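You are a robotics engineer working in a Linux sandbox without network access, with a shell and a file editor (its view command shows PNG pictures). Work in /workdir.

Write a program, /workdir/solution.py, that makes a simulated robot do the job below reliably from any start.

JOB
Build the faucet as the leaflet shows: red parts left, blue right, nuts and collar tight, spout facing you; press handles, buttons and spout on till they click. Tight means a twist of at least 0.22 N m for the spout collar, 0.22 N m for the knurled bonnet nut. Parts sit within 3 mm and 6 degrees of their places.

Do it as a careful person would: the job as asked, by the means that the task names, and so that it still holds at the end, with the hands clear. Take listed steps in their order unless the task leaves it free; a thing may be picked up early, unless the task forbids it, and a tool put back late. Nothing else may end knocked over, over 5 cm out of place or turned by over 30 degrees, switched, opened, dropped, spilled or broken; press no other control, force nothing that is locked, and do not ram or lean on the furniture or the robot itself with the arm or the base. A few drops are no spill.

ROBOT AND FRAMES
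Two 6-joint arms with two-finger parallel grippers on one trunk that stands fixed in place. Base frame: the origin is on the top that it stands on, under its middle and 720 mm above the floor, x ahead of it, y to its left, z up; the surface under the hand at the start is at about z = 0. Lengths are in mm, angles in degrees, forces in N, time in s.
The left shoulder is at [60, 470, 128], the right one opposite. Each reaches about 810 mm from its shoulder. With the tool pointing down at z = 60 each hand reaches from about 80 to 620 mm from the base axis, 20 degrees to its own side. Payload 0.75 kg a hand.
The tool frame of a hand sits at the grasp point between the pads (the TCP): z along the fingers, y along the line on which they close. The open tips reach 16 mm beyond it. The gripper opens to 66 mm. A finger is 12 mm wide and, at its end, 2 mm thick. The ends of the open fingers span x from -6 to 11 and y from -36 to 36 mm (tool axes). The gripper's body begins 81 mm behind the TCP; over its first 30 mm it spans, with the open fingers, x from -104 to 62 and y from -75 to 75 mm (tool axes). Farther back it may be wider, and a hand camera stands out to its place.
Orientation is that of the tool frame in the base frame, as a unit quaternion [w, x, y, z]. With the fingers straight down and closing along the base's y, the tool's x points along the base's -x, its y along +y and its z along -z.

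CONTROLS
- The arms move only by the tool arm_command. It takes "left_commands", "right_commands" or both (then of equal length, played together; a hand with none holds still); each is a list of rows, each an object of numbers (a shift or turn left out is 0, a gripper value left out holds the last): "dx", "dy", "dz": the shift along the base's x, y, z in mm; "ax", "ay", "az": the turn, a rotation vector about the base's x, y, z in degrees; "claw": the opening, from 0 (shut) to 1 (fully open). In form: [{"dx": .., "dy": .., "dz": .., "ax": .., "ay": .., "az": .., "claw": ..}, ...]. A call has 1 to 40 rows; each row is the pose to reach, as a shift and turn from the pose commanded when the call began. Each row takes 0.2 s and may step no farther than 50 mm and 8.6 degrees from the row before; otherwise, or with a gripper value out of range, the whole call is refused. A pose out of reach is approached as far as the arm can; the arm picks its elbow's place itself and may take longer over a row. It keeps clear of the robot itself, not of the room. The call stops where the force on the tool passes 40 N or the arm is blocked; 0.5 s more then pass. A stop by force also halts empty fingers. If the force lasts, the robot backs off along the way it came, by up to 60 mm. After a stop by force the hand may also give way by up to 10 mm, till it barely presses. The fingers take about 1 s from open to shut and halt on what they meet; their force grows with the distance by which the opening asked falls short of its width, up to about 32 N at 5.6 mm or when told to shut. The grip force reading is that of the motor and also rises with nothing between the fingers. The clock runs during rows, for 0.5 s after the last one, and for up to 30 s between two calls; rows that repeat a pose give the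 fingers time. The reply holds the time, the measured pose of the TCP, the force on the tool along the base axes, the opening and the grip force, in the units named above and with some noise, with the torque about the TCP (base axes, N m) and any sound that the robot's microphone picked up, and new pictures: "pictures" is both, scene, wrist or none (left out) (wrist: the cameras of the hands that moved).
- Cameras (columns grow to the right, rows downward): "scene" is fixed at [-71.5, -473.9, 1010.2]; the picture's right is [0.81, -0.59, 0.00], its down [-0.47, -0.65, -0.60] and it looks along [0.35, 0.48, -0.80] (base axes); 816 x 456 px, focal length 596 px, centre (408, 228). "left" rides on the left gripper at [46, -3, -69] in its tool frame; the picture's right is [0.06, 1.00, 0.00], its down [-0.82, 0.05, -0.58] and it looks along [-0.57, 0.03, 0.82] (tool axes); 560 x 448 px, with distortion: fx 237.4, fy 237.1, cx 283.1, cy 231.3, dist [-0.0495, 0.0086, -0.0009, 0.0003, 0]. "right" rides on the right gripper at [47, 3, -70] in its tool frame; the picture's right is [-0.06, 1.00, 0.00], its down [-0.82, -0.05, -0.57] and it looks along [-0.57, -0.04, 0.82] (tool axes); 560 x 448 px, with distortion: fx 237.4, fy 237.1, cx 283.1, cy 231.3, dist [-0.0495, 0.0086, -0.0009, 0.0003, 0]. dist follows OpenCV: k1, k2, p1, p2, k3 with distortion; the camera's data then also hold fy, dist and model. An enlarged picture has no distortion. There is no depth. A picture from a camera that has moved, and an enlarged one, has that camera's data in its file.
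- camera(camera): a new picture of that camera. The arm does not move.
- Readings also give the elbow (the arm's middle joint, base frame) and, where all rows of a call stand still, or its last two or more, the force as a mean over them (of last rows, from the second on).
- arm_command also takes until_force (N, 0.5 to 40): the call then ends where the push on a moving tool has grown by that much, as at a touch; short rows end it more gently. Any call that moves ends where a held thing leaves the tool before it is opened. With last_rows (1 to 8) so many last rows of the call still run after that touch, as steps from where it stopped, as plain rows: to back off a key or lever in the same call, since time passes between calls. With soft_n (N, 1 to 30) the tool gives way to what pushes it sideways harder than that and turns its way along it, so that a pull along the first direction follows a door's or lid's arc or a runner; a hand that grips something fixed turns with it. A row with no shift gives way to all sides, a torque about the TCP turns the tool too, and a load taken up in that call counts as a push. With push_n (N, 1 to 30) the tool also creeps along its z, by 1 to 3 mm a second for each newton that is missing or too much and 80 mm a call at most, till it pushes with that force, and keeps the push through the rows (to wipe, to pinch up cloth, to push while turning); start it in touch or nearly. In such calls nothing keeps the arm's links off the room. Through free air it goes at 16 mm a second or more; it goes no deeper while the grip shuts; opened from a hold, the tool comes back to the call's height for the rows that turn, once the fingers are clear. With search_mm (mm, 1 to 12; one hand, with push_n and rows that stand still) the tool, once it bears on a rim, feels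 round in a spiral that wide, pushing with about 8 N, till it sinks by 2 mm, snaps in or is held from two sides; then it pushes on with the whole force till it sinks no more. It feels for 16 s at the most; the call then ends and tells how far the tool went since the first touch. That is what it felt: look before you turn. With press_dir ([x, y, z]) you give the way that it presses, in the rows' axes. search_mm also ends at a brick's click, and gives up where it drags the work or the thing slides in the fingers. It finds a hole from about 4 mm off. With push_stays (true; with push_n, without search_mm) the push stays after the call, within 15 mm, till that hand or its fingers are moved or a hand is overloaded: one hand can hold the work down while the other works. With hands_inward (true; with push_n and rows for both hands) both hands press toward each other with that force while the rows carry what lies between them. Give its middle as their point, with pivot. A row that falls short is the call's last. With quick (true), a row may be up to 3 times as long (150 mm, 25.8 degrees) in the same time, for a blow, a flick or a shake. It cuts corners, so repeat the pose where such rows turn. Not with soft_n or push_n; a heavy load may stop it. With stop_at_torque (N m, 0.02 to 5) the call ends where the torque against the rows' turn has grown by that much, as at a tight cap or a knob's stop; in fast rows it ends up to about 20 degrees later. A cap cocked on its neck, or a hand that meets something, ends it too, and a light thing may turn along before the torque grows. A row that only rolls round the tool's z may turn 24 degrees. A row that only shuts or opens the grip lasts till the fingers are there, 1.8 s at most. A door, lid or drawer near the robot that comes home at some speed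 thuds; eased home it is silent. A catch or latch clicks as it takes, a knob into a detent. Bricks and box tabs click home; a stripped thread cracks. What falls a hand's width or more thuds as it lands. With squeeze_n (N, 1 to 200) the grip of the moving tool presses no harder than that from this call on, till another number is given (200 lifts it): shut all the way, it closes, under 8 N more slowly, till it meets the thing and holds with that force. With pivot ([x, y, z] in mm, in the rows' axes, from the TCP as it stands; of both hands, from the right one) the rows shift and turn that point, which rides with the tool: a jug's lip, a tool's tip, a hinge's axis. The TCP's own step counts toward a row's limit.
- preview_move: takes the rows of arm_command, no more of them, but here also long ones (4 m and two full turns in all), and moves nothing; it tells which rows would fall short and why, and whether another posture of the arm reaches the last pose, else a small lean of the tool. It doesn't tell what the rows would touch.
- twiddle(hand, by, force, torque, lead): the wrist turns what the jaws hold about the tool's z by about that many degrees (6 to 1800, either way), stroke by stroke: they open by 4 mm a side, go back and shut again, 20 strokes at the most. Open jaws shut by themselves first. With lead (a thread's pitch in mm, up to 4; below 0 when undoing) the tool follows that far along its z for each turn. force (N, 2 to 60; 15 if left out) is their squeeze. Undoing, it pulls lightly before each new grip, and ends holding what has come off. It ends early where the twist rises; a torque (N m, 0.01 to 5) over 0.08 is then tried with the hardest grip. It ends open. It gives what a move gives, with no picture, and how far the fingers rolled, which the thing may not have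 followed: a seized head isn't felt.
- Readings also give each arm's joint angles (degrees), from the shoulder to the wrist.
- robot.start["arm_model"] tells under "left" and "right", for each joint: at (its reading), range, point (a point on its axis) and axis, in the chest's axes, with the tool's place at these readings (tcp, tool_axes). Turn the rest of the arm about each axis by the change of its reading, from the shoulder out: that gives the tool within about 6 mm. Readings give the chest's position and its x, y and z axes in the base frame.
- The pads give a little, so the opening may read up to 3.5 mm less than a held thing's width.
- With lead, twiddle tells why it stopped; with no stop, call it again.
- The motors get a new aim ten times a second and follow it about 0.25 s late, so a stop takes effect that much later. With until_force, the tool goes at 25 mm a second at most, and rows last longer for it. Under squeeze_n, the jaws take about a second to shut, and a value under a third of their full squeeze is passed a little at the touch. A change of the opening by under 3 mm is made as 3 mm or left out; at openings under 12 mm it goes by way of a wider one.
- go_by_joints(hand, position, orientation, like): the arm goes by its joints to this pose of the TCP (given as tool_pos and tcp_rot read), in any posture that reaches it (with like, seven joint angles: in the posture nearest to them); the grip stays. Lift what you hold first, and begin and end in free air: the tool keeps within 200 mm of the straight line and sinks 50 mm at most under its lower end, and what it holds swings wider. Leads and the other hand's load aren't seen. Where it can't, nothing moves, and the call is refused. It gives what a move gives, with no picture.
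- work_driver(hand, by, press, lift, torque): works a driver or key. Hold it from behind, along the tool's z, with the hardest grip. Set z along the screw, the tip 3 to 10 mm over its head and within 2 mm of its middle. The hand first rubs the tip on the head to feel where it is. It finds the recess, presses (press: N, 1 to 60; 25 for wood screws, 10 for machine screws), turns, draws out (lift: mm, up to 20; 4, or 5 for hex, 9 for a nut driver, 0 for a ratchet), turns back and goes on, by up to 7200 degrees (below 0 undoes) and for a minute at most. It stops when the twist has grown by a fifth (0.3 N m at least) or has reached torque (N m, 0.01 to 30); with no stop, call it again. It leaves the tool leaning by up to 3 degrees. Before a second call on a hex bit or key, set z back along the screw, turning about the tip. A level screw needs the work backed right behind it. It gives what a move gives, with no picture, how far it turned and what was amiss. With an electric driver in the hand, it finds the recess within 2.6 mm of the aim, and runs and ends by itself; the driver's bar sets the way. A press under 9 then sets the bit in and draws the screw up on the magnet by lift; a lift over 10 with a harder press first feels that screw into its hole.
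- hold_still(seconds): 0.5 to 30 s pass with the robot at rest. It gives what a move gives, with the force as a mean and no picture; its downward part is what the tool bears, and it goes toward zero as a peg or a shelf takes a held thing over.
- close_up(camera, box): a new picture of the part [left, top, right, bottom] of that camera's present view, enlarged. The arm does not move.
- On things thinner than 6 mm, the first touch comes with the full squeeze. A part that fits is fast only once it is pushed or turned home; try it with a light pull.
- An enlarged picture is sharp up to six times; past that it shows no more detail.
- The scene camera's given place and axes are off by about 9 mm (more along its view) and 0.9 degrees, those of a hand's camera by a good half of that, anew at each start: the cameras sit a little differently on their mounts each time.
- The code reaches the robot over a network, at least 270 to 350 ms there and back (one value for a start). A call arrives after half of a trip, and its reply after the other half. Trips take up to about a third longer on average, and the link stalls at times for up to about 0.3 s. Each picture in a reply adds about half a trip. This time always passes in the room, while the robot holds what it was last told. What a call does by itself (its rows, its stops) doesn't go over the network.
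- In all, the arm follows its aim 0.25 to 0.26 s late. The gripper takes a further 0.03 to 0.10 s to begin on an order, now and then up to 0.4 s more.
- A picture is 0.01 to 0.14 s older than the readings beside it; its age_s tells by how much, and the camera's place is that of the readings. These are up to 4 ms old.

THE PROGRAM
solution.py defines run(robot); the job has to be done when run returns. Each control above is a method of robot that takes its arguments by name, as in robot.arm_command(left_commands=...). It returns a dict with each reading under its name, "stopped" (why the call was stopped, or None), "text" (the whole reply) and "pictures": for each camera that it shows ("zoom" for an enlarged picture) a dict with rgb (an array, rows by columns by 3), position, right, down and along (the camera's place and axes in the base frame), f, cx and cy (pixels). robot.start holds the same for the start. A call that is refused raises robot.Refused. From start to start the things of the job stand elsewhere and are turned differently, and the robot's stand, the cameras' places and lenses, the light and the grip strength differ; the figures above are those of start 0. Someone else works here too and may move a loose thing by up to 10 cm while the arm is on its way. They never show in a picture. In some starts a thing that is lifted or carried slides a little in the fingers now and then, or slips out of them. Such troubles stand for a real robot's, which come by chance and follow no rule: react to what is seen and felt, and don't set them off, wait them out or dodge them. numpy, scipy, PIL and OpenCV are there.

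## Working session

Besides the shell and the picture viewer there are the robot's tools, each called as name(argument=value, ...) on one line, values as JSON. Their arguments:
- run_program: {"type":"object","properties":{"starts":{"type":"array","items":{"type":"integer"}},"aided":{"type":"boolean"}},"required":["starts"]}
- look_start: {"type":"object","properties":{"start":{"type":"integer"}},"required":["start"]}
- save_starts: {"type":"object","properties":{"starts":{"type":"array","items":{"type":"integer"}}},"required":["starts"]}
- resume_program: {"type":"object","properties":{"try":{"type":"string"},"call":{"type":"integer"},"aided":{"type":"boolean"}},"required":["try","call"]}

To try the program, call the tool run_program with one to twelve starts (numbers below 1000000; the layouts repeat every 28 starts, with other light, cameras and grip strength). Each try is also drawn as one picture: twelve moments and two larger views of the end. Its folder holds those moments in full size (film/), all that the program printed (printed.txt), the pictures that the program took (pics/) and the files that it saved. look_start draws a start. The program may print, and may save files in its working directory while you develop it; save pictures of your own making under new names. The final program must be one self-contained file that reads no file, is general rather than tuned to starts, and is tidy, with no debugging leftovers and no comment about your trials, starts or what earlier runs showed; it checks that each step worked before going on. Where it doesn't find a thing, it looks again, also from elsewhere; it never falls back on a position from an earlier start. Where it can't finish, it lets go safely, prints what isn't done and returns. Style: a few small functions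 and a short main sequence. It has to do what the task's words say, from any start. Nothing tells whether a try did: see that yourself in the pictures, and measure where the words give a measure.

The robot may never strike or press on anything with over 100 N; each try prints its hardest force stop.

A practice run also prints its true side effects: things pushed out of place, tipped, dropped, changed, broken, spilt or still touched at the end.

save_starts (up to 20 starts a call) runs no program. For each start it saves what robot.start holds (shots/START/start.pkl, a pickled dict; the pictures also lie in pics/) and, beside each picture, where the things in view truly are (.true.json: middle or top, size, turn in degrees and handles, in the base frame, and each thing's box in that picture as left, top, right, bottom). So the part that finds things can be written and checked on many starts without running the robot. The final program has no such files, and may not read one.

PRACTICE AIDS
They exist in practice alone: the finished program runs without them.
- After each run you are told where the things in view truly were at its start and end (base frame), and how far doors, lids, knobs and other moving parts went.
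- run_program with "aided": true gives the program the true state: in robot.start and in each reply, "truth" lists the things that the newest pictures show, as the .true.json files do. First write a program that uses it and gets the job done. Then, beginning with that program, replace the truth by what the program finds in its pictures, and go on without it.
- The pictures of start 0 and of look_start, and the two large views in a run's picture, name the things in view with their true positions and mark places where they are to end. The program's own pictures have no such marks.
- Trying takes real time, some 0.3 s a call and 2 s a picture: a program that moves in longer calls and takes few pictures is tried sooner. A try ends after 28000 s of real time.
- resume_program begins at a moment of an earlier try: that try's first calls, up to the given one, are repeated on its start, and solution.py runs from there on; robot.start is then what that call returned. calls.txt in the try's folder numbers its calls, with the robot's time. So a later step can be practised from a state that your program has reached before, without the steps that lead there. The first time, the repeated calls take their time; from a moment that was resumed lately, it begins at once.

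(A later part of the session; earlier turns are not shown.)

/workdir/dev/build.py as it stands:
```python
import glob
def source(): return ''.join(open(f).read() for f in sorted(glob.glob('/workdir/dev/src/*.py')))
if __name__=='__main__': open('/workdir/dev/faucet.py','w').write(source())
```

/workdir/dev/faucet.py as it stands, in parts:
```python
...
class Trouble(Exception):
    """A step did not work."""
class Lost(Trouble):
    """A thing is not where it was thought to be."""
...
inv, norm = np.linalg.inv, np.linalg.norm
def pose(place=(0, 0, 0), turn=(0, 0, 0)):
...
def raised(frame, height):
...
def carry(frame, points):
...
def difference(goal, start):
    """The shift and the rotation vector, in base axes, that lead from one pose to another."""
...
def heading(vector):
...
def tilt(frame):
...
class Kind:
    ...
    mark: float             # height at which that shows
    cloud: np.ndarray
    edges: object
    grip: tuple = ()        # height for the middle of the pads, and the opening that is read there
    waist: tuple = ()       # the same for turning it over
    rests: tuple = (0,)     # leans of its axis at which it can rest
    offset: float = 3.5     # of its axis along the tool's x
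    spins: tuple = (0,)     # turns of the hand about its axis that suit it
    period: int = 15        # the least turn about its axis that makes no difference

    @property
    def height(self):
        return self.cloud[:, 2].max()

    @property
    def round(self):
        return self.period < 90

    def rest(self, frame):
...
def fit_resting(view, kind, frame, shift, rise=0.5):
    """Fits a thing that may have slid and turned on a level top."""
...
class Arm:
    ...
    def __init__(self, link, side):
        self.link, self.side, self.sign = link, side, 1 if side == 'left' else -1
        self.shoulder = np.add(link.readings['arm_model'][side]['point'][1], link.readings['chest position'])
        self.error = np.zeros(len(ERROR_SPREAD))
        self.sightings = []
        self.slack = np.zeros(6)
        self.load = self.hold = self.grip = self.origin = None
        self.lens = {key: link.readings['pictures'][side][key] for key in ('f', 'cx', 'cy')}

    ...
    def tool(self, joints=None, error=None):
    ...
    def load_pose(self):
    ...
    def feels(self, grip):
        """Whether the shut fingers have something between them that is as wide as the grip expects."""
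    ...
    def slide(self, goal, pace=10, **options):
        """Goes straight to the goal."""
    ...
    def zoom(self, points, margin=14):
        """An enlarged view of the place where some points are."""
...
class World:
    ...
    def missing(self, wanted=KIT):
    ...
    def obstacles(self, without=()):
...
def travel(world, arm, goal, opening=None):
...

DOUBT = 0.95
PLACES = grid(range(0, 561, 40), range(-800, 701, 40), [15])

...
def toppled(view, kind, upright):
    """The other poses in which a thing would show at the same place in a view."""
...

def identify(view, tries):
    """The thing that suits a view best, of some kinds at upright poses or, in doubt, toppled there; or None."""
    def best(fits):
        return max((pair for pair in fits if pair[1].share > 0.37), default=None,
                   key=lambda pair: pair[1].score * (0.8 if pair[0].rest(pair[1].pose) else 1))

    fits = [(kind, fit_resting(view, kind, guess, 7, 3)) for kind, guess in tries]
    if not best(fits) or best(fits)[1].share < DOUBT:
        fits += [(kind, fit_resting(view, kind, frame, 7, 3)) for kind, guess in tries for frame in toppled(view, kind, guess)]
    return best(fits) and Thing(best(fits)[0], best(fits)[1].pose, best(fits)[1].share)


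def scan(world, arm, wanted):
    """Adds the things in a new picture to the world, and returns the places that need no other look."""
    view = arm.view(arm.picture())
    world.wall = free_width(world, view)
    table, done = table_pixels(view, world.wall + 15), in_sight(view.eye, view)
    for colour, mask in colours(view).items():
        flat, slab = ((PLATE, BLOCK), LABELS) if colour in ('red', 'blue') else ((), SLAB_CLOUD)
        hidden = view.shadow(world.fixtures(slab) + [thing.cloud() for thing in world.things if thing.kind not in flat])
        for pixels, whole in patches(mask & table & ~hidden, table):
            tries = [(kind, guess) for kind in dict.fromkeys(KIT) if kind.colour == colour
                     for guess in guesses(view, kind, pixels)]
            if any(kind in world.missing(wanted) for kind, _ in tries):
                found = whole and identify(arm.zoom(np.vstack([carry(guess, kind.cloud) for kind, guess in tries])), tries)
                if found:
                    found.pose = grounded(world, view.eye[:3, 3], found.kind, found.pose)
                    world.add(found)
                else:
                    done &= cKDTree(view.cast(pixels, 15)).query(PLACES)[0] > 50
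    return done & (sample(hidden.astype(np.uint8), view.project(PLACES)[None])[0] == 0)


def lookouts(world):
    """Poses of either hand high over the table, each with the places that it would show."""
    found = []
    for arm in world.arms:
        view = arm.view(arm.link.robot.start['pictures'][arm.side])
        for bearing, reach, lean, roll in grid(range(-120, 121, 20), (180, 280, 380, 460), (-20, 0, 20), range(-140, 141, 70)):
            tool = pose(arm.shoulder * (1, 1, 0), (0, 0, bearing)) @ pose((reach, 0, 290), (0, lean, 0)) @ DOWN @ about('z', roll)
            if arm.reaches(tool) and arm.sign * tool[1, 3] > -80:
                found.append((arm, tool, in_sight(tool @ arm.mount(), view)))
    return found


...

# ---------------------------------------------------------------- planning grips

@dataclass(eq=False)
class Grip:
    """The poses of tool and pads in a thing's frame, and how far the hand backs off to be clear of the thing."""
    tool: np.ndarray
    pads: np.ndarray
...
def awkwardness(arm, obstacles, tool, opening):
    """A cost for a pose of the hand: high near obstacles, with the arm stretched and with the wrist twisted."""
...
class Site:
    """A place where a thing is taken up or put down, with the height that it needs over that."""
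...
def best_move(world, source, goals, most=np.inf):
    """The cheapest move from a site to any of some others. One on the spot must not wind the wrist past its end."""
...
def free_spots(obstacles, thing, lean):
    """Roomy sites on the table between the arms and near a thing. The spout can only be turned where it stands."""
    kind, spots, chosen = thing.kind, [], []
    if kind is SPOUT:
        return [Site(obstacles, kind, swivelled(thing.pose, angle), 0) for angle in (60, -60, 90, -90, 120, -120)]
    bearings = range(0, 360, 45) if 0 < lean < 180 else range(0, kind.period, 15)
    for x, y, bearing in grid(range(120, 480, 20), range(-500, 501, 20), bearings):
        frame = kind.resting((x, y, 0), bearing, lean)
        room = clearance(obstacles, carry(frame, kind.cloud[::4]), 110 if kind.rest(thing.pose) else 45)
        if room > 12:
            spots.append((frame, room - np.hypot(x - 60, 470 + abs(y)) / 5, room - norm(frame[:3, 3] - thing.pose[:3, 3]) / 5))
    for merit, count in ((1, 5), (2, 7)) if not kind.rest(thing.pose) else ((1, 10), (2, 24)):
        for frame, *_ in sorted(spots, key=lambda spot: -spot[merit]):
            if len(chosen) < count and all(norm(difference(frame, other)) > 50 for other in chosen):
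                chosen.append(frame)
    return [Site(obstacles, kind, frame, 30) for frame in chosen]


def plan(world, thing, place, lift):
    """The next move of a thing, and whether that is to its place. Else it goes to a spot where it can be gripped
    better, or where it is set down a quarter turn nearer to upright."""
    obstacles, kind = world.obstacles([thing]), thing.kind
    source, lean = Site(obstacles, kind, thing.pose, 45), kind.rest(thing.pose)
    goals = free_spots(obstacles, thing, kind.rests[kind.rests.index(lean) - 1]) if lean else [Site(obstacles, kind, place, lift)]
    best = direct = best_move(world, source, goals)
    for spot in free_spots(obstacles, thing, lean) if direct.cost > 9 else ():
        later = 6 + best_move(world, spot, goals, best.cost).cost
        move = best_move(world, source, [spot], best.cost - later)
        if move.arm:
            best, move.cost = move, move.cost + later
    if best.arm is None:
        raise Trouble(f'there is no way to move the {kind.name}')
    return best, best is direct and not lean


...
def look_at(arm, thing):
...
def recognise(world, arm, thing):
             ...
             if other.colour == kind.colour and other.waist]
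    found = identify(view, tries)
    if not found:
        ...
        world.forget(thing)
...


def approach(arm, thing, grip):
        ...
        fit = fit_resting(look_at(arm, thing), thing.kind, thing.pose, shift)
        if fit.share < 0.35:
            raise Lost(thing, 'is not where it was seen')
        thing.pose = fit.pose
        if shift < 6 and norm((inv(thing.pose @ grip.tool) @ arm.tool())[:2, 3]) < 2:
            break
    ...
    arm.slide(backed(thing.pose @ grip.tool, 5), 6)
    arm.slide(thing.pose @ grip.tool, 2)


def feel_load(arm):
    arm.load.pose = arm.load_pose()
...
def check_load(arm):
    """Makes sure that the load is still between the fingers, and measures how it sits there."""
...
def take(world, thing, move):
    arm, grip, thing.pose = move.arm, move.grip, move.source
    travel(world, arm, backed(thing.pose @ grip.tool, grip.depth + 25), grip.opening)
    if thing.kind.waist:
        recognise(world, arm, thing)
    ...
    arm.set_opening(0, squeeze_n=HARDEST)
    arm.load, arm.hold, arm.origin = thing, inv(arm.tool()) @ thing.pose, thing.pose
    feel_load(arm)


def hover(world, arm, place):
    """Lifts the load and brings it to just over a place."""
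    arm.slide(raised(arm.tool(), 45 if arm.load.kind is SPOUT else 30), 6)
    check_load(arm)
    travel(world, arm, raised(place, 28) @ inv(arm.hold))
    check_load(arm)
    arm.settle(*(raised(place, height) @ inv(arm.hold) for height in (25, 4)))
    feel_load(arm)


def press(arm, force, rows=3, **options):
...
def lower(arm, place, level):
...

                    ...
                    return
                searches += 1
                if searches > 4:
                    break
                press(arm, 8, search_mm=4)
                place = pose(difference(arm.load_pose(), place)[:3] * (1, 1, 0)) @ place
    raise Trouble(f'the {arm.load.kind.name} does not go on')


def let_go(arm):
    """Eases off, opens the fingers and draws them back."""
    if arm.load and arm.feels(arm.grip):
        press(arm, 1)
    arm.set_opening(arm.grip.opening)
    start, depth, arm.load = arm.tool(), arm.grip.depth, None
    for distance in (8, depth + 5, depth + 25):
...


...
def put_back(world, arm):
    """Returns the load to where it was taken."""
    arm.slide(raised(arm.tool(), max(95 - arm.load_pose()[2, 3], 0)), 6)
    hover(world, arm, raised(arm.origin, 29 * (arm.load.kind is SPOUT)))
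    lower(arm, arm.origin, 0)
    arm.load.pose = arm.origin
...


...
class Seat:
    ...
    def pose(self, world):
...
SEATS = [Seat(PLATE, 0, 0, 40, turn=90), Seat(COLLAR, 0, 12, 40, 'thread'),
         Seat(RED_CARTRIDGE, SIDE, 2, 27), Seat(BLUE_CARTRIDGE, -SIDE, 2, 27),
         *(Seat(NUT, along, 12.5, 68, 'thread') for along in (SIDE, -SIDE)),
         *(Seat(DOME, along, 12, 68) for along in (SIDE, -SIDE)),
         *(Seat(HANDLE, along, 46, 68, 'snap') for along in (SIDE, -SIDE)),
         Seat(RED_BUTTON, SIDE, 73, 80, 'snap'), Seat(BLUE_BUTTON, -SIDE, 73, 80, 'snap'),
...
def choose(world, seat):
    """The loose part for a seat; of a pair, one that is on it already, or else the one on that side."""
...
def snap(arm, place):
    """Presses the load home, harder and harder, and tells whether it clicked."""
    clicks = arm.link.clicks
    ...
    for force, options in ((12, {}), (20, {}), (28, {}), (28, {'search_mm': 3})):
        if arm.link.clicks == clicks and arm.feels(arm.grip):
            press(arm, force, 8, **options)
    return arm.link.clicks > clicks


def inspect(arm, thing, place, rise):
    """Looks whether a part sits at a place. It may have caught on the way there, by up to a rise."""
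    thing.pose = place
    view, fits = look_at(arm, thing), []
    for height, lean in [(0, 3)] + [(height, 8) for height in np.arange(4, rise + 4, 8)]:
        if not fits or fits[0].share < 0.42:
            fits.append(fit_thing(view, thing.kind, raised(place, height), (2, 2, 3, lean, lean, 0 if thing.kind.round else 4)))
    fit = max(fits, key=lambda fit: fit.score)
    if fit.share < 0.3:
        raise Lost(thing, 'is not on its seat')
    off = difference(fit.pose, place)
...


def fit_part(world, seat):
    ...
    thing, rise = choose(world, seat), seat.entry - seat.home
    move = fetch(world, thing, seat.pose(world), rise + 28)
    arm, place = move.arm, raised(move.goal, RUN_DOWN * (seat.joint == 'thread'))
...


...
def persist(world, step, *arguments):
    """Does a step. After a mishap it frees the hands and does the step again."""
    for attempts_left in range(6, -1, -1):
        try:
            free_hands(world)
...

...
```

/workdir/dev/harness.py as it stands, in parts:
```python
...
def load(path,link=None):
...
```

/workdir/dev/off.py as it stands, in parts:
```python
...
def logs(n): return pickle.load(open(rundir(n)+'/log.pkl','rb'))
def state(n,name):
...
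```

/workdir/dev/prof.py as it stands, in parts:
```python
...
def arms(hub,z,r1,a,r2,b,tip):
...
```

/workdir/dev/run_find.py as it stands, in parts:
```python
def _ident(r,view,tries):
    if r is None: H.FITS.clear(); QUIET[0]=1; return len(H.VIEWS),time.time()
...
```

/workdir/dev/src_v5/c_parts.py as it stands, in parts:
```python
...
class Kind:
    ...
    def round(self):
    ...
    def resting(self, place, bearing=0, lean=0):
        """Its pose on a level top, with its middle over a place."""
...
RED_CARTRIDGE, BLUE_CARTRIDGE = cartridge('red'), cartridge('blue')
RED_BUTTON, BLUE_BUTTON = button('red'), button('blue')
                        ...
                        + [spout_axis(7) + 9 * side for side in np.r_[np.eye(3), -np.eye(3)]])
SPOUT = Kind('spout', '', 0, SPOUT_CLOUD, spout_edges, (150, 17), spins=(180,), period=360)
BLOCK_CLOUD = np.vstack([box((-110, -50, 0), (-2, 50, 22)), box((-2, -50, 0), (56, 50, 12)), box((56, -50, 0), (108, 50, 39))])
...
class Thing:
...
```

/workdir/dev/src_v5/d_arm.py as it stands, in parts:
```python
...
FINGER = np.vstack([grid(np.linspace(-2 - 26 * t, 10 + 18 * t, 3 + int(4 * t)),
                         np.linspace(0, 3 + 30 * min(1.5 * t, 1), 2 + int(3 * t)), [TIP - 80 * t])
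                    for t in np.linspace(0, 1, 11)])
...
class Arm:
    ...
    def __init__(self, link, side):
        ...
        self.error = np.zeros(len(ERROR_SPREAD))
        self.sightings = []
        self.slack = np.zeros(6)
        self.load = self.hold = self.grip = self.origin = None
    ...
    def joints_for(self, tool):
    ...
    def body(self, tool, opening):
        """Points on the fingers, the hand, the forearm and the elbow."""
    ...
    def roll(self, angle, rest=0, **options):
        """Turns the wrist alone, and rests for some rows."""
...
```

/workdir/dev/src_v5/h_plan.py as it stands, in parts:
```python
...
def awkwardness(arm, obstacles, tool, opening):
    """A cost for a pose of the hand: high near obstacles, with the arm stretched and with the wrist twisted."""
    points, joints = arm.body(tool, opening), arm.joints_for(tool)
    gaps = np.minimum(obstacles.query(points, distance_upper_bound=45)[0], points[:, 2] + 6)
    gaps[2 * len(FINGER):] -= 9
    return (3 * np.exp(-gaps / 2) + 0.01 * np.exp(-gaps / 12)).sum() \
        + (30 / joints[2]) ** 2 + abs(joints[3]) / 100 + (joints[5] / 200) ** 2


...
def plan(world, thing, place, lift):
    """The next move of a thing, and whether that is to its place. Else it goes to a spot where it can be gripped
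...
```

```bash
cd /workdir; cat > dev/t3.py <<'E'
from off import *
w=state('32:7','surveyed'); arm=w.arms[1]; arm.error*=0
for n,name,kw,r in logs('32:7'):
    if n in (796,819,836,856,876):
        T=pose(r['right_tool_pos']); T[:3,:3]=Rotation.from_quat(np.roll(r['right_tcp_rot'],-1)).as_matrix()
        print([round(norm(arm.body(T,o)-(60,-470,20),axis=1).min()) for o in(44,66)])
E
dev/py dev/t3.py
python3 - <<'E'
import re
def sub(f,a,b):
    p='/workdir/dev/src/'+f; s=open(p).read(); assert s.count(a)==1,(f,a,s.count(a)); open(p,'w').write(s.replace(a,b))
sub('c_parts.py',"(150, 17), spins=(180,), period=360)","(150, 17), period=360)")
sub('h_plan.py','''    """A cost for a pose of the hand: high near obstacles, with the arm stretched and with the wrist twisted."""
    points, joints = arm.body(tool, opening), arm.joints_for(tool)
    gaps = np.minimum(obstacles.query(points, distance_upper_bound=45)[0], points[:, 2] + 6)
    gaps[2 * len(FINGER):] -= 9
    return (3 * np.exp(-gaps / 2) + 0.01 * np.exp(-gaps / 12)).sum() \\
        + (30 / joints[2]) ** 2 + abs(joints[3]) / 100 + (joints[5] / 200) ** 2
''','''    """A cost for a pose of the hand. It is high near obstacles, near the arm's own foot, which the robot gives a
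    wide berth, near poses that went wrong, with the arm stretched and with the wrist twisted."""
    points, joints = arm.body(tool, opening), arm.joints_for(tool)
    gaps = np.minimum(obstacles.query(points, distance_upper_bound=45)[0], points[:, 2] + 6)
    gaps[2 * len(FINGER):] -= 9
    berth = norm(points - np.r_[arm.shoulder[:2], 20], axis=1).min()
    return ((3 * np.exp(-gaps / 2) + 0.01 * np.exp(-gaps / 12)).sum() + np.exp((128 - berth) / 5)
            + sum(3 for other in arm.shunned if norm(difference(tool, other)) < 25)
            + (45 / joints[2]) ** 4 + abs(joints[3]) / 100 + (joints[5] / 200) ** 2)
''')
sub('d_arm.py',"        self.sightings = []\n","        self.sightings, self.shunned = [], []\n")
E
cat > dev/plans.py <<'E'
from off import *
import harness, copy
L=pickle.load(open('out/layouts.pkl','rb')); K={k.name:k for k in vars(F).values() if isinstance(k,Kind)}
def world_of(s):
    w=state(13,'surveyed')
    for a in w.arms: a.error=a.error*0; a.shunned=[]
    c,T=L[s]; w.slab=pose((*c,50)); w.things=[Thing(K[n],p) for n,p in T]; w.ceiling=0; w.wall=min(-600,c[1]-700); w.pictures=[]
    for t in w.things:
        if s==12 and t.kind is RED_CARTRIDGE: t.pose=t.kind.resting((220,-464,0),15,90)
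        if s==12 and t.kind is RED_BUTTON: t.pose=t.kind.resting((389,-503,0),0,180)
        if s==20 and t.kind is RED_BUTTON: t.pose=t.kind.resting((288,-69,0),94,90)
    return w
if __name__=='__main__':
  for s in map(int,sys.argv[2:]):
    w=world_of(s); out=[]; t0=time.time()
    for seat in SEATS:
        c=[t for t in w.things if t.kind is seat.kind and not t.fitted]
        if sys.argv[1]!='all' and seat.kind.name.split()[-1][:3] not in sys.argv[1]:
            for t in c[:1]: t.pose=seat.pose(w); t.fitted=True
            continue
        if not c: w.things.append(Thing(seat.kind,seat.pose(w))); w.things[-1].fitted=True; continue
        t=choose(w,seat); o=seat.kind.name.split()[-1][:3]+':'
        for n in range(6):
            lift=seat.entry-seat.home+28
            try: m,direct=plan(w,t,seat.pose(w),lift)
            except Trouble: o+='FAIL'; break
            a,b=m.source@m.grip.tool,m.goal@m.grip.tool
            j3=min(m.arm.joints_for(x)[2] for x in(raised(a,45),raised(b,lift if direct else 0))); berth=min(norm(m.arm.body(x,m.grip.opening)-np.r_[m.arm.shoulder[:2],20],axis=1).min() for x in(a,b))
            o+=f"{m.arm.side[0].upper()}{m.cost:.0f}"+(f"/{180-tilt(m.grip.tool):.0f}" if tilt(m.grip.tool)<179 else '')+('w' if m.grip.width!=t.kind.grip[1] else '')+(f'[j{j3:.0f}]' if j3<55 else '')+(f'[b{berth:.0f}]' if berth<130 else '')+('' if direct else f'>({m.goal[0,3]:.0f},{m.goal[1,3]:.0f},{heading(m.goal[:,0]):.0f},t{tilt(m.goal):.0f})' if t.kind.period>300 or tilt(t.pose)>20 else '>'); t.pose=m.goal
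            if direct: break
        t.pose=seat.pose(w); t.fitted=True; out.append(o)
    print(s,f'x{w.slab[0,3]:.0f} y{w.slab[1,3]:.0f}',' '.join(out),'%.0fs'%(time.time()-t0),flush=True)
E
dev/py dev/plans.py spo $(seq 0 27)
```

```text
[114, 114]
[114, 114]
[114, 114]
[115, 115]
[116, 116]
0 x285 y60 spo:R6/40 0s
1 x285 y-140 spo:R2 0s
2 x235 y10 spo:R12>(378,-228,39,t0)R4/30 0s
3 x285 y-240 spo:R2 0s
4 x285 y-240 spo:R2 0s
5 x235 y110 spo:L12/64[j37] 0s
6 x285 y60 spo:R13>(403,-216,32,t0)R6/40 0s
7 x285 y60 spo:R14>(405,-211,30,t0)R6/40 0s
8 x285 y-40 spo:R11>(358,-309,32,t0)R4/30 0s
9 x285 y60 spo:R13>(399,-219,35,t0)R6/40 1s
10 x285 y-40 spo:R11>(406,-308,31,t0)R4/30 0s
11 x235 y-190 spo:R1 0s
12 x285 y-140 spo:R2 0s
13 x285 y-240 spo:R2 0s
14 x285 y-40 spo:R11>(449,-326,40,t0)R4/30 0s
15 x285 y-40 spo:R11>(396,-317,26,t0)R4/30 0s
16 x285 y-90 spo:R4 0s
17 x285 y-190 spo:R2 0s
18 x285 y-240 spo:R2 0s
19 x285 y-40 spo:R11>(391,-330,29,t0)R4/30 0s
20 x235 y110 spo:L9/52[j42] 0s
21 x285 y-40 spo:R11>(405,-311,30,t0)R4/30 0s
22 x285 y-140 spo:R2 0s
23 x285 y60 spo:R13>(358,-210,31,t0)R6/40 1s
24 x285 y-90 spo:R4 0s
25 x285 y-190 spo:R2 0s
26 x285 y-40 spo:R11>(408,-359,26,t0)R4/30 0s
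27 x285 y-240 spo:R2 0s
```

```bash
cd /workdir; cat > dev/ed.py <<'E'
def sub(f,a,b):
    import glob
    p=glob.glob('/workdir/dev/src/'+f+'*.py')[0]; s=open(p).read(); assert s.count(a)==1,(f,a,s.count(a)); open(p,'w').write(s.replace(a,b))
E
python3 - <<'E'
import sys; sys.path.insert(0,'dev')
from ed import sub
sub('h','''wide berth, near poses that went wrong, with the arm stretched and with the wrist twisted."""''','''wide berth, near poses that went wrong, and with the wrist twisted."""''')
sub('h','''            + (45 / joints[2]) ** 4 + abs(joints[3])''','''            + abs(joints[3])''')
sub('h','''                cost = sum(awkwardness(arm, self.obstacles, tool, grip.opening) for tool in tools[:2])
''','''                stretch = (55 / min(arm.joints_for(tool)[2] for tool in tools)) ** 4
                cost = stretch + sum(awkwardness(arm, self.obstacles, tool, grip.opening) for tool in tools[:2])
''')
sub('h','''    best = direct = best_move(world, source, goals)
    for spot in free_spots(obstacles, thing, lean) if direct.cost > 9 else ():
        later = 6 + best_move(world, spot, goals, best.cost).cost
''','''    best = direct = best_move(world, source, goals)
    detour = 2 if kind is SPOUT else 6
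    for spot in free_spots(obstacles, thing, lean) if direct.cost > detour + 3 else ():
        later = detour + best_move(world, spot, goals, best.cost).cost
''')
E
dev/py dev/plans.py spo 0 2 5 16 20 24; (dev/py dev/plans.py all $(seq 0 2 27) > out/p0.txt &  dev/py dev/plans.py all $(seq 1 2 27) > out/p1.txt; wait); sort -n out/p0.txt out/p1.txt
```

```text
0 x285 y60 spo:R6/40 1s
2 x235 y10 spo:R8>(378,-228,39,t0)R5/30 0s
5 x235 y110 spo:R10>(346,-180,32,t0)R6/40 1s
16 x285 y-90 spo:R7 0s
20 x235 y110 spo:L11/52[j42] 1s
24 x285 y-90 spo:R7 0s
0 x285 y60 pla:L8 col:L1 car:R9>L1 car:R2[j54] nut:L2 nut:L6/12[j52] dom:L11/24 dom:L6/12[j50] han:L1 han:R1 but:R9>L1 but:R1 spo:R6/40 16s
1 x285 y-140 pla:L20/12>(120,-120,75,t0)R7 col:R8/12[j38] car:R1 car:R0 nut:L6/12[j52] nut:L9>R2 dom:L6/12[j50] dom:R3[j54] han:R1 han:R0 but:R1 but:R3[b125] spo:R2 21s
2 x235 y10 pla:L8 col:L1 car:L2[j50] car:R0 nut:L2 nut:L11/12[j36] dom:L2 dom:R7/12 han:R8>L2 han:R0 but:R9>L1 but:R1 spo:R8>(378,-228,39,t0)R5/30 15s
3 x285 y-240 pla:R20w>(220,0,30,t0)R8 col:L8>R1 car:R0 car:R1 nut:L9>R2 nut:L9>R2 dom:R3 dom:R2 han:R0 han:R0 but:R1 but:R1 spo:R2 29s
4 x285 y-240 pla:R14 col:R11/24[j52] car:R0 car:R1 nut:L9>R2 nut:L9>R2 dom:L9>R2 dom:R2 han:R0 han:R0 but:R1 but:R1 spo:R2 26s
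5 x235 y110 pla:L8 col:L1 car:R7>L1 car:R3[j53] nut:L2 nut:L5[b123] dom:L2 dom:L2 han:L5/12[j49] han:R6/12 but:R9>L2[j49] but:L2 spo:R10>(346,-180,32,t0)R6/40 14s
6 x285 y60 pla:L8 col:L3 car:R7>L1 car:R1 nut:L5/12 nut:L6/12[j52] dom:L2 dom:L7/12[j50] han:R10[j43]>L1 han:R1 but:R9>L1 but:R1 spo:R10>(403,-216,32,t0)R6/40 14s
7 x285 y60 pla:L8 col:L1 car:R7>L1 car:R1 nut:L2 nut:L6/12[j52] dom:L2 dom:L6/12[j50] han:R9[j46]>L1 han:R1 but:R23/12>L1 but:R6/12[b127] spo:R10>(405,-211,30,t0)R6/40 15s
8 x285 y-40 pla:L11/12 col:L5/12 car:R7/12[j44] car:R3 nut:L2 nut:L9>R2 dom:L2 dom:L10>R2 han:R10[j44]>L1 han:R0 but:R13/24[b124] but:R1 spo:R8>(358,-309,32,t0)R5/30 31s
9 x285 y60 pla:L19w>(120,120,105,t0)L7 col:L1 car:R7>L1 car:R1 nut:L2 nut:L9/12[j52][b129] dom:L2 dom:L6/12[j50] han:R7>L1 han:R2 but:R8>L1 but:R5/12 spo:R10>(399,-219,35,t0)R6/40 25s
10 x285 y-40 pla:L11/12 col:L5/12 car:R6/12[j42] car:R4/12 nut:L12/24[b125] nut:L9>R2 dom:L3 dom:R3 han:R8/12[j39] han:R0 but:R12/24 but:R4/12 spo:R8>(406,-308,31,t0)R5/30 24s
11 x235 y-190 pla:R14/12[j43] col:L8>R1 car:R0 car:R0 nut:L9>R2 nut:R8/12[j49] dom:L10>R3 dom:R6/12 han:R0 han:R0 but:R1 but:R4/12 spo:R2 24s
12 x285 y-140 pla:L17>(140,-60,90,t0)R8 col:L8>R1 car:R6/55w>(160,-220,-30,t0)R1 car:R0 nut:L7/12[j52] nut:L9>R2 dom:L6/12[j50] dom:L9>R2 han:R1 han:R0 but:R7/135>(227,-507,-108,t90)R14/102>(120,-209,-153,t90)L5/45>(120,260,-75,t0)L5/12[j46] but:R1 spo:R3 51s
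14 x285 y-40 pla:L15[j36] col:L5/12 car:R6/12[j42] car:R0 nut:L3[b129] nut:L9>R2 dom:L2 dom:L10>R2 han:R8>L1 han:R0 but:L4/12 but:R5/12 spo:R8>(449,-326,40,t0)R4/30 22s
16 x285 y-90 pla:L19/24 col:R10/24 car:R12/12[b118] car:R1 nut:L3[j54] nut:L9>R2 dom:L3[j52] dom:R2 han:R4/12 han:R1 but:R5/12 but:R1 spo:R7 21sTraceback (most recent call last):
  File "/workdir/dev/plans.py", line 22, in <module>
    t=choose(w,seat); o=seat.kind.name.split()[-1][:3]+':'
  File "/workdir/dev/faucet.py", line 1423, in choose
    search(world, wanted, world.lost_at)
                          ^^^^^^^^^^^^^
AttributeError: 'World' object has no attribute 'lost_at'
Traceback (most recent call last):
  File "/workdir/dev/plans.py", line 22, in <module>
    t=choose(w,seat); o=seat.kind.name.split()[-1][:3]+':'
  File "/workdir/dev/faucet.py", line 1423, in choose
    search(world, wanted, world.lost_at)
                          ^^^^^^^^^^^^^
AttributeError: 'World' object has no attribute 'lost_at'
```

```bash
cd /workdir; grep -h -B1 "TOOK" runs/032_*/dbg.txt runs/031_*/dbg.txt | grep slide | sed 's/.*miss \[//; s/\].*//' | python3 -c "
import sys,numpy as np
a=np.array([[float(x) for x in l.split()] for l in sys.stdin]); print(len(a)); print(np.percentile(a[:,2],[0,2,10,50,90,98,100])); print(np.percentile(np.hypot(a[:,0],a[:,1]),[50,90,98,100]))"
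grep -h "measure" runs/032_*/dbg.txt | grep -E "\[(6\.  6|2\.  2)\." | awk '{for(i=1;i<=NF;i++) if($i=="share") print $6,$7,$(i+1)}' | sed 's/\[[0-9.]*//' | sort | awk '{k=$1; if($2!~/^[0-9]/) k=$1" "$2; v[k]=v[k]" "$NF} END{for(k in v) print k":"v[k]}' | cut -c1-200
```

```text
115
[-2.95   -2.42   -1.354  -0.26    0.812   2.0444  3.04  ]
[0.81024688 1.80097116 2.48130707 3.70800485]
deck plate: 0.00 0.06 0.65 0.67 0.68 0.71 0.72 0.74 0.75 0.78 0.78 0.79 0.84 0.84
nut: 0.28 0.33 0.36 0.37 0.39 0.41 0.41 0.42 0.42 0.43 0.43 0.44 0.45 0.45 0.46 0.46 0.47 0.47 0.48 0.58 0.62 0.64 0.64 0.64 0.65 0.68 0.69 0.71 0.71 0.71 0.72 0.74 0.74 0.74 0.75 0.75 0.79
red button: 0.44 0.46 0.55 0.55 0.56 0.57 0.71 0.72 0.73 0.73 0.83 0.83 0.84 0.86 0.86 0.86 0.89 0.90 0.91 0.93 0.93 0.95 1.00
blue cartridge: 0.58 0.62 0.64 0.65 0.69 0.69 0.70 0.70 0.71 0.74
spout: 0.43 0.46 0.61 0.66 0.66 0.69 0.71 0.72 0.72 0.75 0.75
blue button: 0.69 0.76 0.76 0.76 0.77 0.79 0.79 0.79 0.79 0.79 0.83 0.83 0.86 0.86 0.86 0.86 0.86 0.88 0.89 0.91
dome: 0.40 0.41 0.41 0.44 0.46 0.49 0.49 0.51 0.52 0.52 0.53 0.53 0.53 0.54 0.54 0.56 0.56 0.58 0.58 0.59 0.61
red cartridge: 0.63 0.63 0.64 0.64 0.65 0.65 0.65 0.65 0.66 0.66 0.67 0.68 0.69 0.69 0.70 0.71 0.71 0.72
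handle: 0.42 0.46 0.48 0.51 0.54 0.54 0.56 0.57 0.57 0.58 0.58 0.58 0.60
collar: 0.31 0.39 0.44 0.47 0.48 0.50 0.50 0.51 0.51 0.51 0.53 0.53 0.53 0.54 0.55 0.56 0.57 0.60 0.61 0.62
```

```bash
cd /workdir; python3 - <<'E'
import sys; sys.path.insert(0,'dev')
from ed import sub
sub('c','''    period: int = 15        # the least turn about its axis that makes no difference
''','''    period: int = 15        # the least turn about its axis that makes no difference
    sunk: float = 0         # how deep it stands in its holder
''')
sub('c',"(150, 17), period=360)","(150, 17), period=360, sunk=29)")
sub('d',"self.load = self.hold = self.grip = self.origin = None","self.load = self.hold = self.grip = self.origin = self.free_level = None")
sub('g',"DOUBT = 0.95\n","")
sub('g','''def identify(view, tries):
    """The thing that suits a view best, of some kinds at upright poses or, in doubt, toppled there; or None."""
    def best(fits):
        return max((pair for pair in fits if pair[1].share > 0.37), default=None,
                   key=lambda pair: pair[1].score * (0.8 if pair[0].rest(pair[1].pose) else 1))

    fits = [(kind, fit_resting(view, kind, guess, 7, 3)) for kind, guess in tries]
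    if not best(fits) or best(fits)[1].share < DOUBT:
        fits += [(kind, fit_resting(view, kind, frame, 7, 3)) for kind, guess in tries for frame in toppled(view, kind, guess)]
    return best(fits) and Thing(best(fits)[0], best(fits)[1].pose, best(fits)[1].share)
''','''def identify(view, tries, doubt):
    """The thing that suits a view best, or None. Some kinds are tried at given poses, and toppled there too if
    the share of their edges that is seen leaves doubt."""
    fits = [(kind, fit_resting(view, kind, guess, 7, 3)) for kind, guess in tries]
    if max(fit.share for _, fit in fits) < doubt:
        fits += [(kind, fit_resting(view, kind, frame, 7, 3)) for kind, guess in tries for frame in toppled(view, kind, guess)]
    finds = [(fit.score * trust, Thing(kind, fit.pose, fit.share * trust))
             for kind, fit in fits for trust in [0.82 if kind.rest(fit.pose) else 1] if fit.share * trust > 0.36]
    return max(finds, key=lambda find: find[0], default=(0, None))[1]
''')
sub('g','''                found = whole and identify(arm.zoom(np.vstack([carry(guess, kind.cloud) for kind, guess in tries])), tries)
''','''                cloud = np.vstack([carry(guess, kind.cloud) for kind, guess in tries])
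                found = whole and identify(arm.zoom(cloud), tries, 0 if BLOCK in world.missing() else 0.47)
''')
sub('h',"sum(3 for other in arm.shunned if norm(difference(tool, other)) < 25)","sum(3 for other in arm.tried if norm(difference(tool, other)) < 20)")
sub('h',"near poses that went wrong","near poses already tried for this step")
sub('d',"self.sightings, self.shunned = [], []","self.sightings, self.tried = [], []")
sub('h',"Site(obstacles, kind, thing.pose, 45), kind.rest","Site(obstacles, kind, thing.pose, LIFT + kind.sunk), kind.rest")
sub('h',"Site(obstacles, kind, frame, 30) for frame in chosen","Site(obstacles, kind, frame, LIFT) for frame in chosen")
sub('h','''# ---------------------------------------------------------------- planning grips

''','''# ---------------------------------------------------------------- planning grips

LIFT = 28       # how high a load is over a place when it moves sideways


''')
sub('i',"found = identify(view, tries)","found = identify(view, tries, 1)")
sub('i','''        if fit.share < 0.35:
            raise Lost(thing, 'is not where it was seen')
        thing.pose = fit.pose
        if shift''','''        if fit.share < 0.24:
            raise Lost(thing, 'is not where it was seen')
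        thing.pose = fit.pose
        if shift''')
sub('i','''    arm.slide(thing.pose @ grip.tool, 2)
''','''    arm.slide(thing.pose @ grip.tool, 2)
    if norm(difference(arm.tool(), thing.pose @ grip.tool)[:3]) > 6:
        raise Trouble(f'the hand does not get to the {thing.kind.name}')
''')
sub('i','''    arm, grip, thing.pose = move.arm, move.grip, move.source
''','''    arm, grip, thing.pose = move.arm, move.grip, move.source
    arm.tried += [move.source @ grip.tool, move.goal @ grip.tool]
''')
sub('i','''thing, inv(arm.tool()) @ thing.pose, thing.pose
''','''thing, inv(arm.tool()) @ thing.pose, thing.pose
    arm.free_level = thing.pose[2, 3] + thing.kind.sunk + LIFT
''')
sub('i','''def hover(world, arm, place):
    """Lifts the load and brings it to just over a place."""
    arm.slide(raised(arm.tool(), 45 if arm.load.kind is SPOUT else 30), 6)
    check_load(arm)
    travel(world, arm, raised(place, 28) @ inv(arm.hold))
    check_load(arm)
''','''def lift(arm):
    """Raises the load till it is seen to be free of what it stood on or in."""
    for _ in range(3):
        arm.slide(raised(arm.tool(), max(arm.free_level - arm.load_pose()[2, 3], 0)), 6)
        check_load(arm)
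        if arm.load_pose()[2, 3] > arm.free_level - 14:
            break


def hover(world, arm, place):
    """Lifts the load and brings it to just over a place."""
    lift(arm)
    travel(world, arm, raised(place, LIFT) @ inv(arm.hold))
    arm.free_level = place[2, 3] + LIFT
    check_load(arm)
''')
sub('i','''                searches += 1
                if searches > 4:
                    break
                press(arm, 8, search_mm=4)
                place = pose(difference(arm.load_pose(), place)[:3] * (1, 1, 0)) @ place
''','''                searches += 1
                if searches > 3:
                    break
                if press(arm, 8, search_mm=3 + searches)['stopped']:
                    place = pose(difference(arm.load_pose(), place)[:3] * (1, 1, 0)) @ place
''')
sub('i','''    arm.slide(raised(arm.tool(), max(95 - arm.load_pose()[2, 3], 0)), 6)
    hover(world, arm, raised(arm.origin, 29 * (arm.load.kind is SPOUT)))
''','''    hover(world, arm, raised(arm.origin, arm.load.kind.sunk))
''')
sub('j','''    """Presses the load home, harder and harder, and tells whether it clicked."""''','''    """Presses the load home, harder and harder, till it clicks. False if it has left the fingers instead."""''')
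sub('j','''    return arm.link.clicks > clicks
''','''    if arm.link.clicks == clicks and arm.feels(arm.grip):
        raise Trouble(f'the {arm.load.kind.name} does not click')
    return arm.link.clicks > clicks
''')
sub('j','''    thing.pose = place
    view, fits = look_at(arm, thing), []''','''    view, fits = look_at(arm, thing), []''')
sub('j',"rise + 28)","rise + LIFT)")
sub('j','''    let_go(arm)
    inspect(arm, thing, place, rise)
    if seat.joint == 'snap' and not clicked:
        raise Trouble(f'the {thing.kind.name} did not click')
    thing.fitted = True
''','''    thing.pose = place
    let_go(arm)
    if not clicked:
        inspect(arm, thing, place, rise)
    if seat.joint == 'snap' and not clicked:
        raise Trouble(f'the {thing.kind.name} slipped out before it clicked')
    thing.fitted = True
''')
sub('j','''    for attempts_left in range(6, -1, -1):
''','''    for arm in world.arms:
        arm.tried = []
    for attempts_left in range(7, -1, -1):
''')
E
sed -i 's/a.shunned=\[\]/a.tried=[]/; s/t=choose(w,seat);/t=max(c,key=lambda t:t.pose[1,3]*seat.along);/' dev/plans.py
sed -i 's/def _ident(r,view,tries):/def _ident(r,view,tries,doubt):/' dev/run_find.py
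dev/py dev/plans.py spo 0 2 5 16 20 24; (dev/py dev/plans.py all 18 20 22 24 26 13 15 > out/p0.txt &  dev/py dev/plans.py all 17 19 21 23 25 27 > out/p1.txt; wait); sort -n out/p0.txt out/p1.txt
```

```text
0 x285 y60 spo:R6/40 0s
2 x235 y10 spo:R8>(378,-228,39,t0)R5/30 0s
5 x235 y110 spo:R10>(346,-180,32,t0)R6/40 1s
16 x285 y-90 spo:R7 0s
20 x235 y110 spo:L12/52[j42] 1s
24 x285 y-90 spo:R7 0s
13 x285 y-240 pla:R10[j43] col:L8>R1 car:R0 car:R0 nut:L9>R2 nut:L9>R2 dom:L9>R2 dom:R2 han:R1 but:R1 but:R1 spo:R2 19s
15 x285 y-40 pla:L13/12 col:L5/12 car:R7/12[j44] car:R0 nut:L2 nut:L9>R2 dom:L2 dom:L9>R2 han:R9/12[j39] han:R4/12 but:R9/12[j39] but:R1 spo:R8>(396,-317,26,t0)R5/30 19s
17 x285 y-190 pla:L17>(240,60,0,t0)R9[j47] col:L8>R1 car:R6/12[b124] car:R0 nut:L9>R2 nut:L10>R2 dom:L9>R2 dom:R2 han:R4/12 han:R0 but:R1 but:R2 spo:R2 31s
18 x285 y-240 pla:R11[j41] col:L11/12>R1 car:R1 car:R0 nut:L9>R2 nut:L9>R2 dom:L9>R2 dom:R3 han:R0 but:R1 but:R12/24[b123] spo:R2 25s
19 x285 y-40 pla:L14/12 col:L5/12 car:R6/12[j42] car:R0 nut:L2 nut:L9>R2 dom:L2 dom:L9>R2 han:L6/12[j43] han:R1 but:R9/12[j39] but:R1 spo:R8>(391,-330,29,t0)R5/30 21s
20 x235 y110 pla:L19w>(260,360,15,t0)L8 col:L1 car:R12/12>L1 car:R2[j53] nut:L2 nut:L7/12[b128] dom:L2 dom:L2 han:R12/12>L1[j53] han:R2[j48] but:R28/90>(247,-327,-108,t90)R6/45>(280,-440,15,t0)R11/12>L1 but:R5[j49] spo:L12/52[j42] 55s
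21 x285 y-40 pla:L12/12 col:L5/12 car:L1 car:R1 nut:L3[b129] nut:L20/34[j49][b124] dom:L2 dom:R3[j51] han:R9/12[j39] han:R0 but:R10/24 but:R6/12 spo:R8>(405,-311,30,t0)R5/30 20s
22 x285 y-140 pla:R13/12[j53] col:L8>R1 car:R4[b123] car:R0 nut:L7/12[j52] nut:L9>R2 dom:L6/12[j50] dom:L9>R2 han:R1 han:R0 but:R2 but:R12/24 spo:R2 25s
23 x285 y60 pla:L8 col:L1 car:L8/12[j37] car:R2 nut:L6/12[b125] nut:L6/12[j52] dom:L2 dom:L6/12[j50] han:R8[j52]>L1 han:R1 but:L4/12 but:R7/12 spo:R10>(358,-210,31,t0)R6/40 7s
24 x285 y-90 pla:L19/24 col:L8>R1 car:R3[j44] car:R5/12[b126] nut:L3[j54] nut:L9>R2 dom:L3[j52] dom:R3[j53] han:R4/12 han:R2[b126] but:R6/12 but:R1 spo:R7 18s
25 x285 y-190 pla:L20w>(240,60,15,t0)R9[j46] col:L11/12>R1 car:R0 car:R1 nut:L9>R2 nut:L9>R2 dom:R6/12[j48] dom:R2 han:R0 han:R0 but:R1 but:R1 spo:R2 26s
26 x285 y-40 pla:L11/12 col:L5/12 car:R7/12[j42] car:R0 nut:L2 nut:L9>R2 dom:L2 dom:L9>R2 han:L5/12[j47] han:R0 but:R10/12[j39] but:R2 spo:R8>(408,-359,26,t0)R4/30 21s
27 x285 y-240 pla:L21>(240,80,-30,t0)R13[j34] col:R11/24[j51] car:R1 car:R0 nut:L9>R2 nut:L9>R2 dom:R2 dom:R2 han:R1 han:R0 but:R5/12 spo:R2 30s
```

```bash
cd /workdir && ls dev dev/src && cat dev/mk && cat dev/body_full.py && wc -l dev/src/* && ls runs | tail -20
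```

```text
dev:
__pycache__
ba0.py
ba1.py
body_full.py
build.py
cal0.py
cal1.py
dims.py
dims2.py
ed.py
ev.py
faucet.py
fing.py
fing2.py
fing3.py
fits.py
harness.py
idev.py
kin0.py
kin1.py
kin2.py
layouts.py
lib0.py
mk
mont.py
off.py
plans.py
play.py
prof.py
py
run_find.py
run_head.py
run_mech.py
sheet.py
slack.py
slack2.py
src
src_v1
src_v2
src_v3
src_v4
src_v5
stiff.py
stub.py
t1.py
t2.py
t3.py
tab.py

dev/src:
a_geo.py
b_view.py
c_parts.py
d_arm.py
e_world.py
f_calib.py
g_find.py
h_plan.py
i_handle.py
j_build.py
#!/bin/bash
cd /workdir; python3 dev/build.py; cat dev/run_head.py dev/run_mech.py dev/run_find.py /tmp/body.py > solution.py; python3 -c "import sys; sys.path.insert(0,'dev'); import solution"
def main(R):
    w=World(R); survey(w); score(R,w); H.snapshot(w,'surveyed')
    for i,seat in enumerate(SEATS):
        build(w,seat); H.snapshot(w,str(i))
    for arm in w.arms: park(w,arm)
  109 dev/src/a_geo.py
  217 dev/src/b_view.py
  163 dev/src/c_parts.py
  227 dev/src/d_arm.py
  113 dev/src/e_world.py
   71 dev/src/f_calib.py
  174 dev/src/g_find.py
  146 dev/src/h_plan.py
  181 dev/src/i_handle.py
  194 dev/src/j_build.py
 1595 total
025_start0
026_start1
026_start3
027_start2
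027_start27
028_start2
028_start27
029_start13
029_start6
030_start6
031_start5
031_start7
031_start8
031_start9
032_start12
032_start20
032_start5
032_start7
033_start7
034_start7
```

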